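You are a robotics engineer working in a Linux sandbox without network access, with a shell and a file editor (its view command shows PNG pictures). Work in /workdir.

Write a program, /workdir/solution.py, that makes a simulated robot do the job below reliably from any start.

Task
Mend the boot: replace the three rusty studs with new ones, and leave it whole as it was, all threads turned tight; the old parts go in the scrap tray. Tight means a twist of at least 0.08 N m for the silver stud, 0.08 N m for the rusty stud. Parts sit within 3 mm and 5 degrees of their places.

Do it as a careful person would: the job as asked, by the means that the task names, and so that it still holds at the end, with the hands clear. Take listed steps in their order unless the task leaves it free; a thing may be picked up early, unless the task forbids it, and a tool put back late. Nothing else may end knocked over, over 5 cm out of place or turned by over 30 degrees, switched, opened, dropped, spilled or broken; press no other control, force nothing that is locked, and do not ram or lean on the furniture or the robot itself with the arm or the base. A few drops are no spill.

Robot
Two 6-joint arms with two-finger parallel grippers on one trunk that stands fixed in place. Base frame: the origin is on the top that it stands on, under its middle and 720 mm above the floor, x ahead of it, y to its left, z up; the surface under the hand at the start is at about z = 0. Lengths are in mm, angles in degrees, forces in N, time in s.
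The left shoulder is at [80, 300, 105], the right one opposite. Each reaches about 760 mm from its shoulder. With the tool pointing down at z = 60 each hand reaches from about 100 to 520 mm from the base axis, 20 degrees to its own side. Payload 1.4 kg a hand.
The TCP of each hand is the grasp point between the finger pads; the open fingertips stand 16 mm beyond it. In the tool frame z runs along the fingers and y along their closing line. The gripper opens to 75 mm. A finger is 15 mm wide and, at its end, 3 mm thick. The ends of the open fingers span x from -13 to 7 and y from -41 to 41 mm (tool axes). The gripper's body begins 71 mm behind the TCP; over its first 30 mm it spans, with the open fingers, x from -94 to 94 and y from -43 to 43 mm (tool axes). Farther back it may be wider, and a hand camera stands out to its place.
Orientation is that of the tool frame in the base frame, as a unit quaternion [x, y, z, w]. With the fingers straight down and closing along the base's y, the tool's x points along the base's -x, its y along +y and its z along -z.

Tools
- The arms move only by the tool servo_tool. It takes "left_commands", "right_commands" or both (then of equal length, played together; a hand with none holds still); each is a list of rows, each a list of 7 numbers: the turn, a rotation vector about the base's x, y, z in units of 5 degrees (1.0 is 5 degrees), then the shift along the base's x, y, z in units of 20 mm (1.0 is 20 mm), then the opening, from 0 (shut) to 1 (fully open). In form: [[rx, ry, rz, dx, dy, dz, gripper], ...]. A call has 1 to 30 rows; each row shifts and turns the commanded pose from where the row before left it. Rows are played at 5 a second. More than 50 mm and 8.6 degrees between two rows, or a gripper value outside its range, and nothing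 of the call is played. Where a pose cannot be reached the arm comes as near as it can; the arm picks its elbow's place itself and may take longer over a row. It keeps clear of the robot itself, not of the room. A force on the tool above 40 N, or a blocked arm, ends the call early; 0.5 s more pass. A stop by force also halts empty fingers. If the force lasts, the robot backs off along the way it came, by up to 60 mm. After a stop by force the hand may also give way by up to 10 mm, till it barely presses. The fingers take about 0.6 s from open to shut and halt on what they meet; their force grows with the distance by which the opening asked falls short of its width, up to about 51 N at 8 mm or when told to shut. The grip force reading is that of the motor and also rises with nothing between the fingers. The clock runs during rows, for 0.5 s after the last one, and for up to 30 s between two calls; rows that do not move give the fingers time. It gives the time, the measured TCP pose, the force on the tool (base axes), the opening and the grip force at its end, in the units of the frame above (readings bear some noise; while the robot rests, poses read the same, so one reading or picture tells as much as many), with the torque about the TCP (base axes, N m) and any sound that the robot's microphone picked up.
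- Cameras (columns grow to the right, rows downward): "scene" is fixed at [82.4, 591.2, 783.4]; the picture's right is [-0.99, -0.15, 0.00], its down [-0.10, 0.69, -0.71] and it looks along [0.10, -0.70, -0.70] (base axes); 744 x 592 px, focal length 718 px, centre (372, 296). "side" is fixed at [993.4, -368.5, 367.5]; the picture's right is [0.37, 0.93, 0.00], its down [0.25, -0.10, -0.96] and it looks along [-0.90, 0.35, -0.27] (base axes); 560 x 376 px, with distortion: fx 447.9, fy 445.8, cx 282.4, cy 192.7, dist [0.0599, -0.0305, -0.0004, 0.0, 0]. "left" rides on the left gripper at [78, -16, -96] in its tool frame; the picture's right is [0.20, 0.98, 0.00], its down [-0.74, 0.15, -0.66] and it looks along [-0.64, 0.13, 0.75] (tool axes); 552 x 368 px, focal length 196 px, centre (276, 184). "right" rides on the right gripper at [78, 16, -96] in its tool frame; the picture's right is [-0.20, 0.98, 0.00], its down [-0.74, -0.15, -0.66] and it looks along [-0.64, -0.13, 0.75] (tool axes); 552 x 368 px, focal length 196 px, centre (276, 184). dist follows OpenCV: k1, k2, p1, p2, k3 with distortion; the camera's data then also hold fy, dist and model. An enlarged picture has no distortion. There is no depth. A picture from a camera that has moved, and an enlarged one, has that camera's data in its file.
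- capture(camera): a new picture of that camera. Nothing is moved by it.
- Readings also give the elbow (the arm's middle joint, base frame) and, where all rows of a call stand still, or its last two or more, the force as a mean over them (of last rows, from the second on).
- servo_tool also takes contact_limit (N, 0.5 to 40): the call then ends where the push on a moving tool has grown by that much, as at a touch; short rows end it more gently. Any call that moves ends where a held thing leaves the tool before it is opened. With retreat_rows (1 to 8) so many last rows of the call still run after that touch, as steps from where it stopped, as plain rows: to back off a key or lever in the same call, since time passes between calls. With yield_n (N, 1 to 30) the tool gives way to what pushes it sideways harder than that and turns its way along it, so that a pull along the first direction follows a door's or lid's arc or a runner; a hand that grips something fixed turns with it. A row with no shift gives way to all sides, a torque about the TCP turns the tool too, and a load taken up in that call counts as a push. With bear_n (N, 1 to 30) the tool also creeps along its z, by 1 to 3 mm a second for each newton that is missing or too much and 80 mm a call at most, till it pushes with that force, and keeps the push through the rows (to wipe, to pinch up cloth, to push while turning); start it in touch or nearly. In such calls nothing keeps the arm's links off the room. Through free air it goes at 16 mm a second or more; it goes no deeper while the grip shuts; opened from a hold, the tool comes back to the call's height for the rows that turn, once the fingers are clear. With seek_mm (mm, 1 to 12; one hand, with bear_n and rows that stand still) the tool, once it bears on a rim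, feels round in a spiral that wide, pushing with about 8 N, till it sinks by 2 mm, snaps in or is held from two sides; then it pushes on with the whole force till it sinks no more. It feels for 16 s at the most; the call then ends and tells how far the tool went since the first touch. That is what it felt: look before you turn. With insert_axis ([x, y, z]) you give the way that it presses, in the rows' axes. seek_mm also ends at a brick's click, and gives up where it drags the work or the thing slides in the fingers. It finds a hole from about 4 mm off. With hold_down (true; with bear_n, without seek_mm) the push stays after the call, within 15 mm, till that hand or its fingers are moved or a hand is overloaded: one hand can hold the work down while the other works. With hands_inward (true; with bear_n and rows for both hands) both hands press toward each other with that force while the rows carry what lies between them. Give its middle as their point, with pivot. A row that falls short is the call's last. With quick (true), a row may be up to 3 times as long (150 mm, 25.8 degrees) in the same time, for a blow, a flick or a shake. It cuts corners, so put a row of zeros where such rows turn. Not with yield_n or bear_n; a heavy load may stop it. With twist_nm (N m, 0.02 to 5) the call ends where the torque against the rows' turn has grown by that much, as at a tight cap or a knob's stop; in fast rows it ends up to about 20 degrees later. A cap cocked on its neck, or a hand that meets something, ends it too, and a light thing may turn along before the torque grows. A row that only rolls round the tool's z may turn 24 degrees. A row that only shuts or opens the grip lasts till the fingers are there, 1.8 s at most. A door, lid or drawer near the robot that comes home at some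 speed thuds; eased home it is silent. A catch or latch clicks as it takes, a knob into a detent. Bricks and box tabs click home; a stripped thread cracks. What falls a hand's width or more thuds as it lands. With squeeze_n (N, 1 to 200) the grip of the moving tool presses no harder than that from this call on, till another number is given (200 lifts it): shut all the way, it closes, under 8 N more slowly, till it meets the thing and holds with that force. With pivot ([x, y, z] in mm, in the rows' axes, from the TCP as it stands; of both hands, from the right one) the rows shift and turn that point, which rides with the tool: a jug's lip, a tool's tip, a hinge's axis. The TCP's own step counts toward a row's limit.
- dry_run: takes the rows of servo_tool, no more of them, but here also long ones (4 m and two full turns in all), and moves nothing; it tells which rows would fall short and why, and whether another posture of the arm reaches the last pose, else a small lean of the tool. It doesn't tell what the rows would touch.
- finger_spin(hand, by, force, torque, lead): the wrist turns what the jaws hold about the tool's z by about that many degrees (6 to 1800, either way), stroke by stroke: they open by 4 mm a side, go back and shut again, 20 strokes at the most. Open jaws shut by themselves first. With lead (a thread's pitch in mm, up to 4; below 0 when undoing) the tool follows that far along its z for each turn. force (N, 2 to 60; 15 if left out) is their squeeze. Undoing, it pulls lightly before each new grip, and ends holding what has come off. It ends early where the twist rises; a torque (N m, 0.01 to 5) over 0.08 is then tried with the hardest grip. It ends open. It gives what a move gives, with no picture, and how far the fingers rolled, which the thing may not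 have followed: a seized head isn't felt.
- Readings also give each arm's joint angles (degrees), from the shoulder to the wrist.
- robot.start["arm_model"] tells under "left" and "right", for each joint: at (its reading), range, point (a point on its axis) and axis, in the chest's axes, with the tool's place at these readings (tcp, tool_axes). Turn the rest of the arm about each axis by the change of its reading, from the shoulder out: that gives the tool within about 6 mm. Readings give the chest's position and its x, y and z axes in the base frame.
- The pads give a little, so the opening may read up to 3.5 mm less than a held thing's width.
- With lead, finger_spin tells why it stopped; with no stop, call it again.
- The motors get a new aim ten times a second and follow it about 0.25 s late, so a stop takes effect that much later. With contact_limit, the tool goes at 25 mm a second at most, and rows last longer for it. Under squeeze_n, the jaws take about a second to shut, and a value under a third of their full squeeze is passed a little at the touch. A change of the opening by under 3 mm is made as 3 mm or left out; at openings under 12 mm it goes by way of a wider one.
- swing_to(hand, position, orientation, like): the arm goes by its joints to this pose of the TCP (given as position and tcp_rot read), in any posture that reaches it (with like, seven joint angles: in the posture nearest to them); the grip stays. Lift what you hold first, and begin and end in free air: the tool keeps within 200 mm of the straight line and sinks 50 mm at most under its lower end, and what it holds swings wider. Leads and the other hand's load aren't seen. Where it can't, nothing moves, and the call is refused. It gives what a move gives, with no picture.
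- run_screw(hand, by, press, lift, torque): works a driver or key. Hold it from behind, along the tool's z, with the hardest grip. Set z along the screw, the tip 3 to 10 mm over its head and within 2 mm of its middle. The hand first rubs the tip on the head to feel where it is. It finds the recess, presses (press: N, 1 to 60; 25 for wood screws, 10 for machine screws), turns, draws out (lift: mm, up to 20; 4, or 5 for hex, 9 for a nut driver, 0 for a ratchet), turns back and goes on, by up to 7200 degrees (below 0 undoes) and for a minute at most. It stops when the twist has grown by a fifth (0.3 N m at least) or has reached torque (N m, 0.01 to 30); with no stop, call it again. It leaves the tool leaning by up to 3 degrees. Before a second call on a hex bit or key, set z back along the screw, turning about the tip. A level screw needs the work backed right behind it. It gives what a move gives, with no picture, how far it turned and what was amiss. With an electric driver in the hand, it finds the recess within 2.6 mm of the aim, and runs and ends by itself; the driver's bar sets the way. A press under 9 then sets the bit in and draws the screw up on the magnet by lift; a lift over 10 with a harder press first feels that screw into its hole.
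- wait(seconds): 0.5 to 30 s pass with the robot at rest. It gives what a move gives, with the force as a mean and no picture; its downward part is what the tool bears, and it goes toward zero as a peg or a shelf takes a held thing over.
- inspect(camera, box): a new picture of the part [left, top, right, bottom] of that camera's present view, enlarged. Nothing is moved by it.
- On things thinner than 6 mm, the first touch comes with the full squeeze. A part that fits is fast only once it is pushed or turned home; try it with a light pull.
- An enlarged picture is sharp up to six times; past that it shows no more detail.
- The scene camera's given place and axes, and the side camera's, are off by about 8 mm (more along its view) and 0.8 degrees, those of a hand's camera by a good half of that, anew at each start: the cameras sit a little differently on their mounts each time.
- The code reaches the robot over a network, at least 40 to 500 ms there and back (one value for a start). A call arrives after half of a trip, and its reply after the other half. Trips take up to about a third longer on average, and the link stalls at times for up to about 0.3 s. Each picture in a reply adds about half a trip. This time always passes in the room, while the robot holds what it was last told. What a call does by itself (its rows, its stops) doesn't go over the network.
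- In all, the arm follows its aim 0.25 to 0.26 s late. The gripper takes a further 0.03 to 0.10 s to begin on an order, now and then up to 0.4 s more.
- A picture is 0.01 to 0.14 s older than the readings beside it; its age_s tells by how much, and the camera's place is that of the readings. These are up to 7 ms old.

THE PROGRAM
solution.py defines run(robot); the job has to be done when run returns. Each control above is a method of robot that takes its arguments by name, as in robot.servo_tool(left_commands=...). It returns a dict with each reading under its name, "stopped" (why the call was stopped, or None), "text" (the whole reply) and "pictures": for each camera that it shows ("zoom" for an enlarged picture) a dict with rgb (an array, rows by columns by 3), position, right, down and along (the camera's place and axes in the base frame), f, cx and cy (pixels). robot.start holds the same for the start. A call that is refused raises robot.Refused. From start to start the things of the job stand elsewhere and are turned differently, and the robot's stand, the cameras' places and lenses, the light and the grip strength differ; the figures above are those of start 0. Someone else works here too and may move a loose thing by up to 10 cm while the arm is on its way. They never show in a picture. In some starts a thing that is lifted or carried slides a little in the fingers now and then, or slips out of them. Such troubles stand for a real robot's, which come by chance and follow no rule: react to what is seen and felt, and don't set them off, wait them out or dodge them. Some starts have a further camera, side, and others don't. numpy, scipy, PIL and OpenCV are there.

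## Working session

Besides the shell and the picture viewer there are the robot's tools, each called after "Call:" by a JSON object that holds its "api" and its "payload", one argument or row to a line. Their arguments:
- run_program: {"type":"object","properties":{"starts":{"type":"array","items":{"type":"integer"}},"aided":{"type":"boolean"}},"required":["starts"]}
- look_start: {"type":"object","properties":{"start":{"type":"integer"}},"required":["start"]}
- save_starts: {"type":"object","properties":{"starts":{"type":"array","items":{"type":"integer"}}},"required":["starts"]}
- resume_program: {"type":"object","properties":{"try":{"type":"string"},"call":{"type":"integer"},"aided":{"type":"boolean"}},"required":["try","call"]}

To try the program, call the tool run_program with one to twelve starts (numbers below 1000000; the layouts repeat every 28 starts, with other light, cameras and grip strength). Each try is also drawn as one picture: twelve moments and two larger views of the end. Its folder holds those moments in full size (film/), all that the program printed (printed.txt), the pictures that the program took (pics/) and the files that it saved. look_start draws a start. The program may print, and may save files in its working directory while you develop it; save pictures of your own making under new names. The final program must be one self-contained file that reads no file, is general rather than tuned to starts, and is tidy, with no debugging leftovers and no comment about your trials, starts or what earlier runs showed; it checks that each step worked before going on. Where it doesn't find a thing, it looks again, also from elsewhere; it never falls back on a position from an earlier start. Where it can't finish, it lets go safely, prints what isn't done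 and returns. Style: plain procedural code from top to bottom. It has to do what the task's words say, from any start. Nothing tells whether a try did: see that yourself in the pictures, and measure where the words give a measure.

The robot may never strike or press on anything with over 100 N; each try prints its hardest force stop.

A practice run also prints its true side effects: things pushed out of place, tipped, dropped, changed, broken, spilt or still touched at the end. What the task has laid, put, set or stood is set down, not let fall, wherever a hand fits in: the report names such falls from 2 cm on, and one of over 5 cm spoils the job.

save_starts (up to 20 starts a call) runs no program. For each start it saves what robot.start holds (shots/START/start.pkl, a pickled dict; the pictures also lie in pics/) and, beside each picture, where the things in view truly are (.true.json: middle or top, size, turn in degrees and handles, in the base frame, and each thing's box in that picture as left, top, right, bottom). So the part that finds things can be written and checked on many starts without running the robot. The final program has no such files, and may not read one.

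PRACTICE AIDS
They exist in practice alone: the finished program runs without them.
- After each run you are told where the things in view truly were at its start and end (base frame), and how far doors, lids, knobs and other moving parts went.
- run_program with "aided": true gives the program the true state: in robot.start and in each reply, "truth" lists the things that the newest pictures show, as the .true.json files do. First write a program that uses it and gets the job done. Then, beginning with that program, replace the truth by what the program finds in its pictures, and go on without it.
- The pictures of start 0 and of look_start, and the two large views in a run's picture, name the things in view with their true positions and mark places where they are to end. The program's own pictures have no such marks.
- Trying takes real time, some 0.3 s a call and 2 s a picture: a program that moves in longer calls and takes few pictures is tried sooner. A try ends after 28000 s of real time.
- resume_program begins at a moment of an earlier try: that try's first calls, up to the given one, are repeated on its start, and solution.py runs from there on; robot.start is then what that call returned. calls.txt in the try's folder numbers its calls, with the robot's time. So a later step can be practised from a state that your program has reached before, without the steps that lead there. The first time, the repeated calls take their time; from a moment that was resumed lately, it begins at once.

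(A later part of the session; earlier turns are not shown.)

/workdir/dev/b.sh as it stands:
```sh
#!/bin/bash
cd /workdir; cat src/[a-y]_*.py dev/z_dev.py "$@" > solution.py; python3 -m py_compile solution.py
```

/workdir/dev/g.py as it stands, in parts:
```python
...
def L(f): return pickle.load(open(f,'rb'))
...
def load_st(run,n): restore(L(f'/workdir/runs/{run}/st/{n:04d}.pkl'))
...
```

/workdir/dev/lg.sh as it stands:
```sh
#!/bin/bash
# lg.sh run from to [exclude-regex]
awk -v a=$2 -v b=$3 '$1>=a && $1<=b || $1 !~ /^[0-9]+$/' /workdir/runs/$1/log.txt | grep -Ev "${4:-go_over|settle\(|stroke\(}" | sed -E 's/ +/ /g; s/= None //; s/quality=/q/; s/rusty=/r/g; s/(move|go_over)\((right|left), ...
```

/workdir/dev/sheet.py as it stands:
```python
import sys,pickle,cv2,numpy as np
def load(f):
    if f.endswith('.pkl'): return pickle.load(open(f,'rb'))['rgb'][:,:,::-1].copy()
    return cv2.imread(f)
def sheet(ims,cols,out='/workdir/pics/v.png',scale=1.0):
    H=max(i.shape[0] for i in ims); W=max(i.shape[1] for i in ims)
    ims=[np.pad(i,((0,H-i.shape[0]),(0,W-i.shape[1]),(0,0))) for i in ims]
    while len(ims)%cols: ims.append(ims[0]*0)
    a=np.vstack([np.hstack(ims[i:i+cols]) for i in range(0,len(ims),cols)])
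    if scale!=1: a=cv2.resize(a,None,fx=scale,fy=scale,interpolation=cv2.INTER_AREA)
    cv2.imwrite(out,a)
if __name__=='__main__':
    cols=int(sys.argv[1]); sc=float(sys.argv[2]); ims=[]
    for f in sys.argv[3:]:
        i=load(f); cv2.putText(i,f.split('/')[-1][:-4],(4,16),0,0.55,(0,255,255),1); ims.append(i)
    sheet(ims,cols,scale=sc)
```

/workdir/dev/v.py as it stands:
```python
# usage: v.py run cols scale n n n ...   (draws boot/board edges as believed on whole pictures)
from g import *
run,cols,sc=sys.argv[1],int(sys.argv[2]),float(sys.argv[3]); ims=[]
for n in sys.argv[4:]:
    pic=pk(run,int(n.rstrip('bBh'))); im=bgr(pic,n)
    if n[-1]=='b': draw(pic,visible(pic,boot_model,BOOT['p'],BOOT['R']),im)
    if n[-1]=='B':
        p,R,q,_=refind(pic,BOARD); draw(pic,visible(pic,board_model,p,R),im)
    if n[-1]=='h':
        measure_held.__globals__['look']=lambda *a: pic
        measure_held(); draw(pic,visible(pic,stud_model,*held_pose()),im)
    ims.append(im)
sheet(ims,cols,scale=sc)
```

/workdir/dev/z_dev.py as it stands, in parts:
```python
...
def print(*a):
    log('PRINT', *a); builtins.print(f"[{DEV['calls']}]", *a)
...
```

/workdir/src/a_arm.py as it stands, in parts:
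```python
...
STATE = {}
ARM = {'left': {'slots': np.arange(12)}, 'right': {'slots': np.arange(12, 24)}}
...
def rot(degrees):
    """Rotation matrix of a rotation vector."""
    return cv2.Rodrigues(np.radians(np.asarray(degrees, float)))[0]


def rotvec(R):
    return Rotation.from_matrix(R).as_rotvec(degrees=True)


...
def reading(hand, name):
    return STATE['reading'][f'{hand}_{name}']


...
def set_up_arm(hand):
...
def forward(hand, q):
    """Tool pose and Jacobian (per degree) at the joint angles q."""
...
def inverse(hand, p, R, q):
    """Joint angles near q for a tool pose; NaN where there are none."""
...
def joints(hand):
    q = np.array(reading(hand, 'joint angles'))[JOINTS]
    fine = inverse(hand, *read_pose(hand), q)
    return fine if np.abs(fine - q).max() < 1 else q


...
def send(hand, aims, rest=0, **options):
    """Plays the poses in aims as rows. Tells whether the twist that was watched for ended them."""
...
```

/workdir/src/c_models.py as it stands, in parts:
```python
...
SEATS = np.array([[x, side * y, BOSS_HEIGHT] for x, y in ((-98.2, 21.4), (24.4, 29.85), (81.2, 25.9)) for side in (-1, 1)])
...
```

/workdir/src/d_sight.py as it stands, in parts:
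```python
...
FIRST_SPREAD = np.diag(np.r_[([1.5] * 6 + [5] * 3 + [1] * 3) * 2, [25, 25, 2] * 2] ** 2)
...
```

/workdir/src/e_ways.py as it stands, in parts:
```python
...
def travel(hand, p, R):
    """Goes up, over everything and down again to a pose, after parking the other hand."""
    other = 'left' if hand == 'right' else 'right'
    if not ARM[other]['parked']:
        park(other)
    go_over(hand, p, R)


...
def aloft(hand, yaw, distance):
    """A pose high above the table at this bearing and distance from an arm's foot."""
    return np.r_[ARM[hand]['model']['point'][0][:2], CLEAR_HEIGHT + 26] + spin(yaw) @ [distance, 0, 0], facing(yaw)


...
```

```bash
cd /workdir; python3 - <<'E'
import sys; sys.path.insert(0,'dev')
from g import *
G=travel.__globals__
for run,n in (('021_start2',285),):
    load_st(run,n)
    def fake(hand,aims,rest=0,**o):
        q=joints(hand); print('now',q,reading(hand,'joint angles'),'aim q',inverse(hand,*ARM[hand]['aim'],q))
        for p,R in aims:
            q=inverse(hand,p,R,q); print(p,q)
        raise Trouble
    G['send']=fake
    try: travel('right',*aloft('right',0,140))
    except Trouble: pass
E
grep -h "out of reach" -r runs/021_start*/printed.txt | head -0; python3 - <<'E'
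import sys; sys.path.insert(0,'/workdir/dev')
from g import *
seen=set()
for f in sorted(glob.glob('/workdir/runs/021_start*/st/*.pkl')):
    r=L(f)['reading']
    for l in r.get('text','').split('\n'):
        if 'out of reach' in l: print(f[18:],l[58:170],r['right_joint angles'])
E
```

```text
now [22.06 20.48 64.89 85.08 90.78 -0.46] [22.1, 20.4, 0.0, 65.0, 85.0, 90.8, -0.4] aim q [21.46 19.59 65.57 86.86 90.48 -0.43]
[ 378.97 -175.94  189.74] [21.74 20.07 64.97 86.28 90.85 -0.74]
[ 357.98 -201.96  196.9 ] [18.93 14.37 70.86 86.98 91.32 -0.29]
[ 338.61 -222.31  200.85] [16.37  9.26 76.19 87.15 91.37 -0.2 ]
[ 317.74 -240.81  202.74] [13.81  4.15 81.53 87.33 91.41 -0.11]
[ 295.66 -257.31  202.54] [11.25 -0.97 86.87 87.51 91.46 -0.02]
[ 272.71 -271.7   200.26] [ 8.7  -6.08 92.21 87.68 91.51  0.07]
[ 249.46 -283.91  195.88] [  6.14 -11.19  97.55  87.8   91.55   0.16]
[ 226.5  -293.92  189.4 ] [  3.58 -16.3  102.89  87.8   91.6    0.25]
[ 203.65 -301.83  180.92] [  1.02 -21.41 108.23  87.8   91.65   0.34]
[ 204.36 -301.34  181.15] [  1.1  -21.24 108.07  87.8   91.52   0.23]
start2/st/0286.pkl  row 7 (row 7: joint 4 at its end (1 is at the shoulder); short by 10.0 mm and 1.0 degrees) [7.2, -9.2, 0.0, 95.3, 86.9, 91.2, -0.1]
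start2/st/0356.pkl  row 9 (row 9: joint 4 at its end (1 is at the shoulder); short by 2.0 mm and 10.0 degrees) [3.2, -3.7, 0.0, 99.8, 86.8, 103.4, -27.2]
start2/st/0369.pkl  row 5 (row 5: joint 4 at its end (1 is at the shoulder); short by 22.0 mm and 7.0 degrees) [-31.1, 10.7, 0.0, 78.0, 85.9, 88.3, 11.8]
start2/st/0372.pkl  row 5 (row 5: joint 4 at its end (1 is at the shoulder); short by 4.0 mm and 2.0 degrees) [-51.7, -28.6, 0.0, 119.0, 87.9, 41.6, -58.1]
start3/st/0517.pkl  row 3 (row 3: joint 4 at its end (1 is at the shoulder); short by 20.0 mm and 4.0 degrees) [2.0, -19.2, 0.0, 106.4, 86.9, 87.2, -1.4]
start3/st/0527.pkl  row 2 (row 2: joint 4 at its end (1 is at the shoulder); short by 8.0 mm and 1.0 degrees) [-1.1, -21.4, 0.0, 107.2, 87.0, 87.6, -3.6]
start3/st/0532.pkl  row 8 (row 8: the arm would meet the robot's body; short by 25.0 mm and 4.0 degrees) [3.1, -14.9, 0.0, 131.7, 74.9, 92.3, 1.8]
start3/st/0557.pkl  row 7 (row 7: joint 4 at its end (1 is at the shoulder); short by 27.0 mm and 3.0 degrees) [6.3, -11.4, 0.0, 96.2, 87.1, 91.3, -3.0]
start3/st/0599.pkl  row 6 (row 6: joint 4 at its end (1 is at the shoulder); short by 3.0 mm and 11.0 degrees) [40.0, -14.9, 0.0, 107.3, 86.9, 105.8, -22.0]
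start3/st/0600.pkl  row 2 (row 2: joint 4 at its end (1 is at the shoulder); short by 5.0 mm and 3.0 degrees) [38.1, -12.5, 0.0, 105.0, 87.3, 104.5, -20.9]
start3/st/0601.pkl  row 1 (row 1: joint 4 at its end (1 is at the shoulder); short by 8.0 mm and 1.0 degrees) [38.3, -12.5, 0.0, 104.8, 87.3, 104.6, -20.6]
start3/st/0602.pkl  row 1 (row 1: joint 4 at its end (1 is at the shoulder); short by 12.0 mm and 1.0 degrees) [38.2, -12.5, 0.0, 104.8, 87.4, 104.5, -20.5]
start3/st/0603.pkl  row 1 (row 1: joint 4 at its end (1 is at the shoulder); short by 12.0 mm and 1.0 degrees) [38.2, -12.5, 0.0, 104.8, 87.4, 104.5, -20.5]
start3/st/0604.pkl  row 1 (row 1: joint 4 at its end (1 is at the shoulder); short by 12.0 mm and 2.0 degrees) [38.2, -12.4, 0.0, 104.6, 87.4, 104.5, -20.5]
start3/st/0605.pkl  row 1 (row 1: joint 4 at its end (1 is at the shoulder); short by 41.0 mm and 12.0 degrees) [38.3, -12.2, 0.0, 104.6, 87.3, 104.8, -20.5]
```

```bash
cd /workdir; cat > dev/e17.py <<'E'
import re
def odd(r): return ' | '.join(l[:170] for l in r['text'].split('\n') if not re.match(r'(time|left_|right_|chest)', l) and 'joints allow' not in l)
def main(robot):
    STATE.update(robot=robot, reading=robot.start, seats=['unknown'] * len(SEATS), spread=FIRST_SPREAD.copy(), held=None, cups=[], tried=[])
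    for hand in ARM: set_up_arm(hand)
    h = 'right'
    def go(q, n=4, **o):
        p, R, _ = forward(h, np.array(q, float)); p0, R0 = ARM[h]['aim']; t = rotvec(R @ R0.T)
        n = max(n, int(np.linalg.norm(p - p0) / 20) + 1, int(np.linalg.norm(t) / 6) + 1)
        send(h, [(p0 + (p - p0) * i / n, rot(t * i / n) @ R0) for i in range(1, n + 1)], rest=2, **o)
        builtins.print(q, '->', np.round(joints(h) - q, 2).tolist(), odd(STATE['reading']))
    go([0, 15, 72, 76, 90, 0])
    for j5 in (80, 85, 86, 87, 87.5, 88, 88.5, 89, 90, 85, 80): go([0, 0, 88, j5, 90, 0])
    for j5 in (86, 86.5, 87, 87.5, 87.8):
        go([22, 20, 65, j5, 90, 0], 12)
        qs = np.linspace([22, 20, 65, j5, 90, 0], [1, -21, 108, j5, 90, 0], 9)[1:]
        send(h, [forward(h, q)[:2] for q in qs], quick=True)
        builtins.print('quick', j5, np.round(joints(h) - qs[-1], 2).tolist(), odd(STATE['reading']))
        go([0, 0, 88, 80, 90, 0], 8)
E
dev/b.sh dev/e17.py
```

```text
(no output)
```

Call:
{"api": "run_program", "payload": {
  "starts": [2],
  "aided": true
}}

```text
start 2: the program ran to its end; ended at 68 s after 27 calls; force stops 0; side effects: none; picture: runs/022_start2/film.png
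truly, at the start (base frame, mm): football boot middle [199.0, 50.0, 57.0], turned -98.0 degrees; silver stud middle [302.0, -332.0, 17.0], turned -89.0 degrees; silver stud middle [234.0, 144.0, 120.0], turned -98.0 degrees; silver stud middle [165.0, 30.0, 120.0], turned -98.0 degrees; silver stud middle [244.0, -159.0, 10.0], turned -19.0 degrees; silver stud middle [215.0, -288.0, 9.0], turned -132.0 degrees; silver stud middle [212.0, -35.0, 120.0], turned -98.0 degrees; rusty stud middle [192.0, 150.0, 120.0], turned -98.0 degrees; rusty stud middle [225.0, 21.0, 120.0], turned -98.0 degrees; rusty stud middle [161.0, -27.0, 120.0], turned -98.0 degrees; scrap tray top [387.0, -178.0, 12.0], turned 40.0 degrees; black right sandal middle [416.0, 360.0, 40.0], turned 136.0 degrees; pale blue toothbrush middle [415.0, 191.0, 7.0], turned 95.0 degrees; stud board middle [334.0, -263.0, 9.0], turned -87.0 degrees; scrap tray middle [387.0, -178.0, 19.0], turned 40.0 degrees; cream brush cup middle [310.0, -470.0, 48.0], turned -90.0 degrees
truly, at the end (base frame, mm): football boot middle [199.0, 50.0, 57.0], turned -98.0 degrees; silver stud middle [302.0, -332.0, 17.0], turned -89.0 degrees; silver stud middle [234.0, 144.0, 120.0], turned -98.0 degrees; silver stud middle [165.0, 30.0, 120.0], turned -98.0 degrees; silver stud middle [244.0, -159.0, 10.0], turned -19.0 degrees; silver stud middle [215.0, -288.0, 9.0], turned -132.0 degrees; silver stud middle [212.0, -35.0, 120.0], turned -98.0 degrees; rusty stud middle [192.0, 150.0, 120.0], turned -98.0 degrees; rusty stud middle [225.0, 21.0, 120.0], turned -98.0 degrees; rusty stud middle [161.0, -27.0, 120.0], turned -98.0 degrees; scrap tray top [387.0, -178.0, 12.0], turned 40.0 degrees; black right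 sandal middle [416.0, 360.0, 40.0], turned 136.0 degrees; pale blue toothbrush middle [415.0, 191.0, 7.0], turned 95.0 degrees; stud board middle [334.0, -263.0, 9.0], turned -87.0 degrees; yellow hand brush middle [520.0, 162.0, 12.0], turned -73.0 degrees; scrap tray middle [387.0, -178.0, 19.0], turned 40.0 degrees
[0, 15, 72, 76, 90, 0] -> [0.09, 1.0, 0.35, 0.83, -0.44, 0.04] 
[0, 0, 88, 80, 90, 0] -> [-0.05, 0.72, -0.02, -0.87, -0.35, -0.01] 
[0, 0, 88, 85, 90, 0] -> [-0.06, 0.43, 0.21, -0.86, -0.23, -0.04] 
[0, 0, 88, 86, 90, 0] -> [-0.14, 0.13, 0.26, -1.04, -0.24, -0.13] 
[0, 0, 88, 87, 90, 0] -> [-0.14, 0.17, 0.23, -0.78, -0.24, -0.13] 
[0, 0, 88, 87.5, 90, 0] -> [-0.15, 0.26, 0.08, -1.0, -0.35, -0.13] 
[0, 0, 88, 88, 90, 0] -> [-0.07, 0.24, 0.11, -1.5, -0.24, -0.17] 
[0, 0, 88, 88.5, 90, 0] -> [-0.2, 0.15, 0.29, -2.1, -0.24, -0.07] 
[0, 0, 88, 89, 90, 0] -> [-0.22, -0.01, 0.87, -2.56, -0.24, -0.1] 
[0, 0, 88, 90, 90, 0] -> [-0.12, -0.16, 1.27, -3.46, -0.23, -0.11] right hand out of reach, approached as far as the arm can: row 3 (row 3: joint 4 at its end (1 is at the shoulder); short by 3.0 mm and 1.0 degrees)
[0, 0, 88, 85, 90, 0] -> [0.05, -0.26, 1.44, -1.51, -0.1, 0.06] 
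[0, 0, 88, 80, 90, 0] -> [-0.14, -0.34, 1.69, -1.74, -0.01, -0.02] 
[22, 20, 65, 86, 90, 0] -> [-0.58, -1.82, 3.47, -3.5, 0.07, -0.01] 
quick 86 [-0.08, -0.5, 1.28, -1.35, 0.15, -0.46] 
[0, 0, 88, 80, 90, 0] -> [0.26, -1.4, 3.01, -2.12, 0.02, -0.08] 
[22, 20, 65, 86.5, 90, 0] -> [-0.3, -1.91, 3.55, -3.39, 0.14, 0.4] 
quick 86.5 [0.75, -0.12, 1.23, -1.59, 0.24, 0.25] 
[0, 0, 88, 80, 90, 0] -> [0.23, -1.74, 3.72, -2.61, 0.13, -0.13] 
[22, 20, 65, 87, 90, 0] -> [-0.33, -1.99, 3.77, -3.81, 0.08, 0.27] 
quick 87 [0.35, -0.15, 0.75, -1.14, 0.17, -0.49] 
[0, 0, 88, 80, 90, 0] -> [0.18, -1.45, 3.27, -2.1, 0.11, -0.29] 
[22, 20, 65, 87.5, 90, 0] -> [-0.21, -1.8, 3.4, -3.69, 0.02, 0.51] 
quick 87.5 [0.61, -1.05, 1.86, -1.15, 0.09, 0.12] 
[0, 0, 88, 80, 90, 0] -> [0.64, -1.64, 3.17, -1.81, 0.08, 0.06] 
[22, 20, 65, 87.8, 90, 0] -> [-0.36, -1.82, 3.24, -3.47, -0.09, 0.03] 
quick 87.8 [-0.08, -0.22, 1.17, -1.13, -0.09, -0.56] 
[0, 0, 88, 80, 90, 0] -> [0.27, -1.47, 3.2, -2.12, 0.01, -0.19]
```

```bash
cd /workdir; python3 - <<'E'
import sys; sys.path.insert(0,'dev')
from g import *
for s in (1,3,8,12,23):
    run=f'021_start{s}'; out=[]
    for f in sorted(glob.glob(f'runs/{run}/st/*.pkl')):
        n=int(f[-8:-4]); load_st(run,n); out.append((n,max(np.abs(ARM[h]['sag']).max() for h in ARM)))
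    print(s,'first sag>1.5:',next((n for n,v in out if v>1.5),None),'>3:',next((n for n,v in out if v>3),None),'max %.1f'%max(v for n,v in out))
E
W=235 dev/lg.sh 021_start3 336 364 'settle\(|stroke\(|roll\(|cups|spot_tray'
```

```text
1 first sag>1.5: 472 >3: None max 1.8
3 first sag>1.5: 471 >3: 471 max 174.5
8 first sag>1.5: 758 >3: 758 max 6.6
12 first sag>1.5: 546 >3: 546 max 8.7
23 first sag>1.5: 449 >3: 449 max 3.6
 336 566 go_over([197.9,-324.3,181], <y-10 z[0,0,-1]>) -> r [203.3,-324.7,184.5] <y-10 z[0.21,-0.04,-0.98]> F[1.2, -0.1, 1.5] Tz-0.06 w16.2 g34.2 
 337 566 refind board q0.63 d [1.9,-1.2,-1] [0.5,-0.3,-0.7]
 338 566 measure_held() = True ([-0.8,0,10.1], <y-90 z[-0.02,0,-1]>) world ([206.3,-325.4,176.3], <y81 z[-0.19,0.04,0.98]>)TRUE rusty [198, -328, 177] yaw51.0 tilt12 z[162, 192] 
 338 566 plan_laying(list19, list9) = ([142,-443.5,20.6], <y49 z[0,0,-1]>) cpu2
 339 572 go_over([142,-443.5,55.6], <y49 z[0,0,-1]>) -> r [140.6,-442.8,51.5] <y49 z[-0.01,0.01,-1]> F[-1.1, 0.7, 1] Tz0.04 w16.2 g33.9 
 340 572 > set_down([142,-443.5,20.6], <y49 z[0,0,-1]>)
 341 573 move([142,-443.5,28.6], <y49 z[0,0,-1]>) -> r [140.6,-442.2,28.1] <y48 z[-0.01,0.01,-1]> F[-1.2, 0.2, -0.8] Tz0.02 w16.2 g34.3 
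 342 574 move([142,-443.5,23.6], <y49 z[0,0,-1]>) -> r [141.1,-442.9,23.3] <y48 z[-0,0,-1]> F[0.8, -0.1, 4.5] Tz0.01 w16.2 g34.1 
 343 575 move([142,-443.5,20.1], <y49 z[0,0,-1]>) -> r [141,-443.2,23.2] <y48 z[-0,0,-1]> F[0.4, 1.8, 10.1] Tz-0.05 w16.2 g34.8 
 344 576 move([141,-443.2,22.2], <y49 z[0,0,-1]>) -> r [141.2,-443.3,24.1] <y49 z[-0,-0,-1]> F[1.8, -0.2, 1.3] Tz-0.03 w16.2 g34.2 
 346 578 move([140.4,-442.5,47.4], <y49 z[0,-0,-1]>) -> r [141.7,-443.6,48.8] <y49 z[0.01,-0.01,-1]> F[1.1, -1.3, -0.2] Tz0.0 w27.0 g0.1 
 346 578 < set_down = ([141.7,-442.7,14], <y-221 z[0.01,0.02,1]>) 
 347 578 lying_stud = {p=[142.1,-441.4,13.8] R=<y-221 z[0.01,-0.01,1]> q0.67 high=3.32 rTrue} TRUE rusty [137, -445, 12] yaw109.0 tilt0 z[0, 25] 
 347 578 PRINT put_in: a stud is not where it was seen
 347 578 > put_in(0)
 347 578 > find_loose(False, 3)
 348 582 go_over([200,-300,181], <y0 z[0,0,-1]>) -> r [201.2,-301,179.7] <y-0 z[0.19,0,-0.98]> F[-2.2, -1.1, -2.1] Tz0.01 w27.0 g0.0 
 349 582 refind board q0.62 d [3,0.6,-0.8] [-0.1,-0,0.3]
 350 582 lying_stud = {p=[234.3,-283.5,11.3] R=<y1 z[1,0.01,0]> q0.54 high=2.80 rFalse} TRUE silver [232, -287, 9] yaw91.0 tilt90 z[-4, 21] 
 350 582 < find_loose = {p=[234.3,-283.5,11.3] R=<y1 z[1,0.01,0]> q0.54 high=2.80 rFalse} 
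 350 582 > pick_up({p=[234.3,-283.5,11.3] R=<y1 z[1,0.01,0]> q0.54 high=2.80 rFalse})
 351 584 go_over([214.4,-285.4,181], <y5 z[0,0,-1]>) -> r [212.9,-285.4,180.3] <y6 z[0.14,0.02,-0.99]> F[0.1, 0.3, -0.4] Tz0.0 w27.0 g0.0 
 352 584 refind board q0.66 d [1,2,-9.1] [2.6,3.9,2]
 353 584 lying_stud = {p=[235.3,-284,11.4] R=<y1 z[1,0.01,0.01]> q0.56 high=2.89 rFalse} TRUE silver [232, -287, 9] yaw91.0 tilt90 z[-4, 21] 
 353 584 plan_grip = ([238.8,-283.9,23.3], <y1 z[-0.21,-0,-0.98]>, 31) 
 355 588 go_over([238.8,-283.9,63.3], <y1 z[-0.21,-0,-0.98]>) -> r [238.4,-281,62.2] <y1 z[-0.21,-0,-0.98]> F[0.2, -0.5, 0.9] Tz0.05 w31.0 g0.0 
 356 588 refind board q0.70 d [4.4,14.9,-16.6] [-0.1,-0.2,-0.2]
 357 588 lying_stud = {p=[225.5,-282.5,19] R=<y0 z[1,0,0]> q0.43 high=10.50 rFalse} TRUE silver [232, -287, 9] yaw91.0 tilt90 z[-4, 21] 
 357 588 plan_grip = ([227.9,-282.5,25.4], <y0 z[-0.21,-0,-0.98]>, 31) 
 358 591 move([227.9,-282.5,45.4], <y0 z[-0.21,-0,-0.98]>) -> r [227.3,-281.8,45.2] <y-0 z[-0.21,0,-0.98]> F[0.4, -0.2, 1.3] Tz0.02 w31.0 g0.0 
 359 591 lying_stud = {p=[224.3,-283.2,21.5] R=<y-0 z[1,-0,0.01]> q0.51 high=12.99 rFalse} TRUE silver [232, -287, 9] yaw91.0 tilt90 z[-4, 21] 
 359 591 plan_grip = ([226.2,-283.2,25.4], <y-0 z[-0.21,0,-0.98]>, 31) 
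 361 595 move([226.2,-283.2,39.4], <y-0 z[-0.21,0,-0.98]>) -> r [226.9,-282.8,39.3] <y0 z[-0.2,-0,-0.98]> F[0.3, 0.2, 1] Tz0.0 w31.0 g0.1 
 362 596 move([226.2,-283.2,25.4], <y-0 z[-0.21,0,-0.98]>) -> r [227.8,-282.9,29.7] <y0 z[-0.21,0,-0.98]> F[0.7, 1, 7] Tz0.01 w31.0 g0.1 
 363 597 move([226.2,-283.2,23.4], <y-0 z[-0.21,0,-0.98]>) -> r [228,-282.8,29.4] <y-0 z[-0.21,0,-0.98]> F[2.3, 0.5, 9.1] Tz-0.01 w31.0 g0.2 
 363 597 PRINT put_in: the fingers met something beside a stud
 363 597 > put_in(0)
 363 597 > find_loose(False, 3)
 364 600 go_over([200,-300,181], <y0 z[0,0,-1]>) -> r [203.1,-299.9,181.5] <y-0 z[0.13,0,-0.99]> F[1.2, 0.5, -0.7] Tz-0.03 w31.0 g0.1 
```

```bash
cd /workdir; python3 dev/v.py 021_start3 3 1.0 337B 349B 352B 356B 340B 15B 2>&1 | tail -3; ls runs/021_start3/pk | tr '\n' ' ' | cut -c1-200
```

```text
    def L(f): return pickle.load(open(f,'rb'))
                                 ~~~~^^^^^^^^
FileNotFoundError: [Errno 2] No such file or directory: '/workdir/runs/021_start3/pk/0015.pkl'
0006.pkl 0008.pkl 0010.pkl 0012.pkl 0014.pkl 0016.pkl 0017.pkl 0020.pkl 0023.pkl 0024.pkl 0028.pkl 0035.pkl 0040.pkl 0047.pkl 0052.pkl 0057.pkl 0062.pkl 0067.pkl 0072.pkl 0079.pkl 0084.pkl 0089.pkl 00
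```

```bash
cd /workdir && ls && wc -l src/* dev/z_dev.py && cat dev/b.sh
```

```text
__pycache__
dev
geo.py
mont.py
pics
runs
shots
solution.py
src
start0
tab.py
  260 src/a_arm.py
  197 src/b_edges.py
   99 src/c_models.py
  187 src/d_sight.py
  129 src/e_ways.py
  186 src/f_finding.py
  150 src/g_turning.py
  286 src/h_carrying.py
  105 src/i_job.py
  108 dev/z_dev.py
 1707 total
#!/bin/bash
cd /workdir; cat src/[a-y]_*.py dev/z_dev.py "$@" > solution.py; python3 -m py_compile solution.py
```

```bash
cd /workdir && cat src/a_arm.py
```

```text
import functools

import cv2
import numpy as np
from scipy.spatial.transform import Rotation

STATE = {}
ARM = {'left': {'slots': np.arange(12)}, 'right': {'slots': np.arange(12, 24)}}


class Trouble(Exception):
    """A step didn't work and has to be begun again."""


# ---------------------------------------------------------------- geometry

UP = np.array([0.0, 0.0, 1.0])
DOWN = np.diag([-1.0, 1.0, -1.0])


def unit(v):
    v = np.asarray(v, float)
    return v / (np.linalg.norm(v) + 1e-12)


def rot(degrees):
    """Rotation matrix of a rotation vector."""
    return cv2.Rodrigues(np.radians(np.asarray(degrees, float)))[0]


def rotvec(R):
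    return Rotation.from_matrix(R).as_rotvec(degrees=True)


def spin(yaw):
    return rot([0, 0, yaw])


def facing(yaw, lean=0.0):
    """Tool axes with the camera looking toward yaw, and the fingers leaning that way from straight down."""
    return spin(yaw) @ rot([0, -lean, 0]) @ DOWN


def heading(v):
    return float(np.degrees(np.arctan2(v[1], v[0])))


def wrap(angle, period=360):
    return (angle + period / 2) % period - period / 2


def turn_onto(a, b):
    """The least rotation that takes the direction a to b."""
    axis = np.cross(unit(a), unit(b))
    return rot(unit(axis) * np.degrees(np.arctan2(np.linalg.norm(axis), unit(a) @ unit(b))))


# ---------------------------------------------------------------- arms

JOINTS = [0, 1, 3, 4, 5, 6]
PLAY = np.array([0.28, 0.65, 0.6, 0.58, 0.47, 0.4])     # degrees by which friction makes each joint trail its aim


def call(name, **arguments):
    try:
        reply = getattr(STATE['robot'], name)(**arguments)
    except STATE['robot'].Refused as refusal:
        raise Trouble(f'{name} was refused: {refusal}') from None
    if 'time' in reply:
        STATE['reading'] = reply
    return reply


def reading(hand, name):
    return STATE['reading'][f'{hand}_{name}']


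def read_pose(hand):
    return np.array(reading(hand, 'position')), Rotation.from_quat(reading(hand, 'tcp_rot')).as_matrix()


def set_up_arm(hand):
    start = STATE['reading']
    model = {key: np.array(value, float) for key, value in start['arm_model'][hand].items()}
    ARM[hand].update(model=model, chest=np.array(start['chest position']), limits=model['range'][JOINTS],
                     aim=read_pose(hand), sag=np.zeros(6), opening=1.0,
                     offsets=np.zeros(6), shift=np.zeros(3), twist=np.eye(3), parked=False)
    ARM[hand]['sighted at'] = joints(hand)


def forward(hand, q):
    """Tool pose and Jacobian (per degree) at the joint angles q."""
    model = ARM[hand]['model']
    R, t, axes, points = np.eye(3), ARM[hand]['chest'], np.zeros((6, 3)), np.zeros((6, 3))
    for i, j in enumerate(JOINTS):
        axes[i], points[i] = R @ unit(model['axis'][j]), R @ model['point'][j] + t
        T = rot(axes[i] * (q[i] - model['at'][j]))
        R, t = T @ R, T @ (t - points[i]) + points[i]
    p = R @ model['tcp'] + t
    return p, R @ model['tool_axes'].T, np.vstack([np.radians(np.cross(axes, p - points)).T, axes.T])


def inverse(hand, p, R, q):
    """Joint angles near q for a tool pose; NaN where there are none."""
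    q = np.array(q, float)
    for _ in range(30):
        p_now, R_now, J = forward(hand, q)
        error = np.r_[p - p_now, rotvec(R @ R_now.T)]
        if np.abs(error).max() < 0.01:
            return q
        step = np.linalg.solve(J.T @ J + 1e-4 * np.eye(6), J.T @ error)
        q += step * min(1.0, 25 / np.abs(step).max())
    return np.full(6, np.nan)


def joints(hand):
    q = np.array(reading(hand, 'joint angles'))[JOINTS]
    fine = inverse(hand, *read_pose(hand), q)
    return fine if np.abs(fine - q).max() < 1 else q


def tool(hand, q=None):
    """Where the tool is believed to be truly: the readings with the corrections found by sight."""
    arm = ARM[hand]
    p, R, _ = forward(hand, (joints(hand) if q is None else q) + arm['offsets'])
    return p + arm['shift'], arm['twist'] @ R


def solve(hand, p, R, near=None):
    """Joint readings at which the tool truly has this pose."""
    arm = ARM[hand]
    if near is None:
        turn = bearing(hand, p + R @ [-44, 0, -170])
        pitch, swing, roll = Rotation.from_matrix(spin(-turn) @ R @ DOWN).as_euler('YXZ', degrees=True)
        mirror = arm['model']['axis'][0][2]
        near = [mirror * turn, 10, 105, 65 + pitch, 90 - mirror * swing, -mirror * roll]
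    return inverse(hand, p - arm['shift'], arm['twist'].T @ R, np.array(near) + arm['offsets']) - arm['offsets']


def leaning(hand, p, R, near=None):
    """Joint readings for a pose, with the tool leaning outward by as little as the wrist needs."""
    limits, lean = ARM[hand]['limits'], 0.0
    while lean < 70:
        q = solve(hand, p, rot(spin(bearing(hand, p)) @ [0, -lean, 0]) @ R, near)
        excess = 10.0 if np.isnan(q).any() else q[3] - limits[3, 1] + 1.5
        if excess < 0:
            return np.clip(q, limits[:, 0] + 1, limits[:, 1] - 1)
        lean += 0.5 * excess + 0.1
    raise Trouble('a place is out of reach')


def leeway(hand, q):
    """Degrees left to the nearest joint limit."""
    limits = ARM[hand]['limits']
    return -180.0 if np.isnan(q).any() else min((q - limits[:, 0]).min(), (limits[:, 1] - q).min())


def bearing(hand, p):
    return heading(p - ARM[hand]['model']['point'][0])


def send(hand, aims, rest=0, **options):
    """Plays the poses in aims as rows. Tells whether the twist that was watched for ended them."""
    arm = ARM[hand]
    aims = list(aims) + [aims[-1]] * rest
    for first in range(0, len(aims), 30):
        rows = []
        for p, R in aims[first:first + 30]:
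            row = np.r_[rotvec(R @ arm['aim'][1].T) / 5, (p - arm['aim'][0]) / 20, arm['opening']]
            rows.append(np.round(row, 5).tolist())
            arm['aim'] = p, R
        reply = call('servo_tool', **{f'{hand}_commands': rows}, **options)
        if reply['stopped'] or 'now the measured' in reply['text']:
            arm['aim'] = read_pose(hand)
        if reply['stopped']:
            if 'twist_nm' in options and 'torque grew' in reply['stopped']:
                return True
            raise Trouble(reply['stopped'])
    return False


def follow(hand, path, speed=30.0, rate=7.5, free=True, share=0.9, **options):
    """Takes the joints along a path, each led by its play so that friction doesn't bend the way."""
    arm, start = ARM[hand], joints(hand)
    limits = arm['limits']
    aims, before, lead = [arm['aim']], start, np.zeros(6)
    if rate > 8:
        options['quick'] = True
    for q in path:
        lead = np.where(np.abs(q - before) > 0.04, share * PLAY * np.sign(q - before), 0.7 * lead)
        p, R, _ = forward(hand, np.clip(q + lead + arm['sag'], limits[:, 0] + 0.2, limits[:, 1] - 0.2))
        p0, R0 = aims[-1]
        turn = rotvec(R @ R0.T)
        parts = int(max(np.linalg.norm(p - p0) / (speed + 12), np.linalg.norm(turn) / (rate + 3 if rate > 8 else 8.5))) + 1
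        aims += [(p0 + (p - p0) * i / parts, rot(turn * i / parts) @ R0) for i in range(1, parts + 1)]
        before = q
    stopped = send(hand, aims[1:], **options)
    if free and not stopped:
        now = joints(hand)
        lag = inverse(hand, *arm['aim'], now) - now
        if not np.isnan(lag).any():
            moved = (np.abs(now - start) > 0.25) & (np.abs(lead) == share * PLAY)
            arm['sag'] = np.clip(np.where(moved, 0.6 * arm['sag'] + 0.4 * (lag - lead / share), arm['sag']), lag - PLAY, lag + PLAY)
    return stopped


def line(hand, p, R, speed=30.0, rate=7.0, start=None):
    """Joint path for a straight way to a pose."""
    q = joints(hand) if start is None else start
    p0, R0 = tool(hand, q)
    turn = rotvec(R @ R0.T)
    count = int(max(np.linalg.norm(p - p0) / speed, np.linalg.norm(turn) / rate)) + 1
    path = []
    for i in range(1, count + 1):
        q = leaning(hand, p0 + (p - p0) * i / count, rot(turn * i / count) @ R0, q)
        path.append(q)
    return path


def move(hand, p, R, speed=30.0, rate=7.0, **options):
    follow(hand, line(hand, p, R, speed, rate), speed, rate, **options)


def between(hand, start, goal):
    """Joint path on which all joints move together."""
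    poses = [forward(hand, start + (goal - start) * t) for t in np.linspace(0, 1, 21)]
    pace = max(max(np.linalg.norm(b[0] - a[0]) / 30, np.linalg.norm(rotvec(b[1] @ a[1].T)) / 12)
               for a, b in zip(poses, poses[1:]))
    return list(np.linspace(start, goal, int(20 * pace) + 2)[1:])


def settle(hand, p, R, point, within, tries):
    """Brings a point of the tool (tool axes) to p, with the tool about at R, by small steps of as few joints as will do."""
    for _ in range(tries):
        q = joints(hand)
        p_now, R_now = tool(hand, q)
        error = np.r_[p - p_now - R_now @ point, rotvec(R @ R_now.T)]
        if np.linalg.norm(error[:3]) < within and np.linalg.norm(error[3:]) < 2.5:
            return
        J = forward(hand, q)[2]
        J[:3] += np.radians(np.cross(J[3:].T, R_now @ point)).T
        weight = np.array([1, 1, 1, 0.25, 0.25, 0.25])
        used = np.ones(6, bool)
        for _ in range(3):
            A = J * used * weight[:, None]
            step = np.linalg.solve(A.T @ A + 0.01 * np.eye(6), A.T @ (error * weight))
            used &= np.abs(step) > 0.07
        follow(hand, [q + 0.8 * step * used], share=0.7)


def open_to(hand, width):
    ARM[hand]['opening'] = min(1.0, width / 75)
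    send(hand, [ARM[hand]['aim']], rest=1)


def shut(hand, squeeze):
    """Shuts the fingers and returns the width that they reach."""
    ARM[hand]['opening'] = 0.0
    send(hand, [ARM[hand]['aim']], rest=2, squeeze_n=squeeze)
    return reading(hand, 'grip_width')
```

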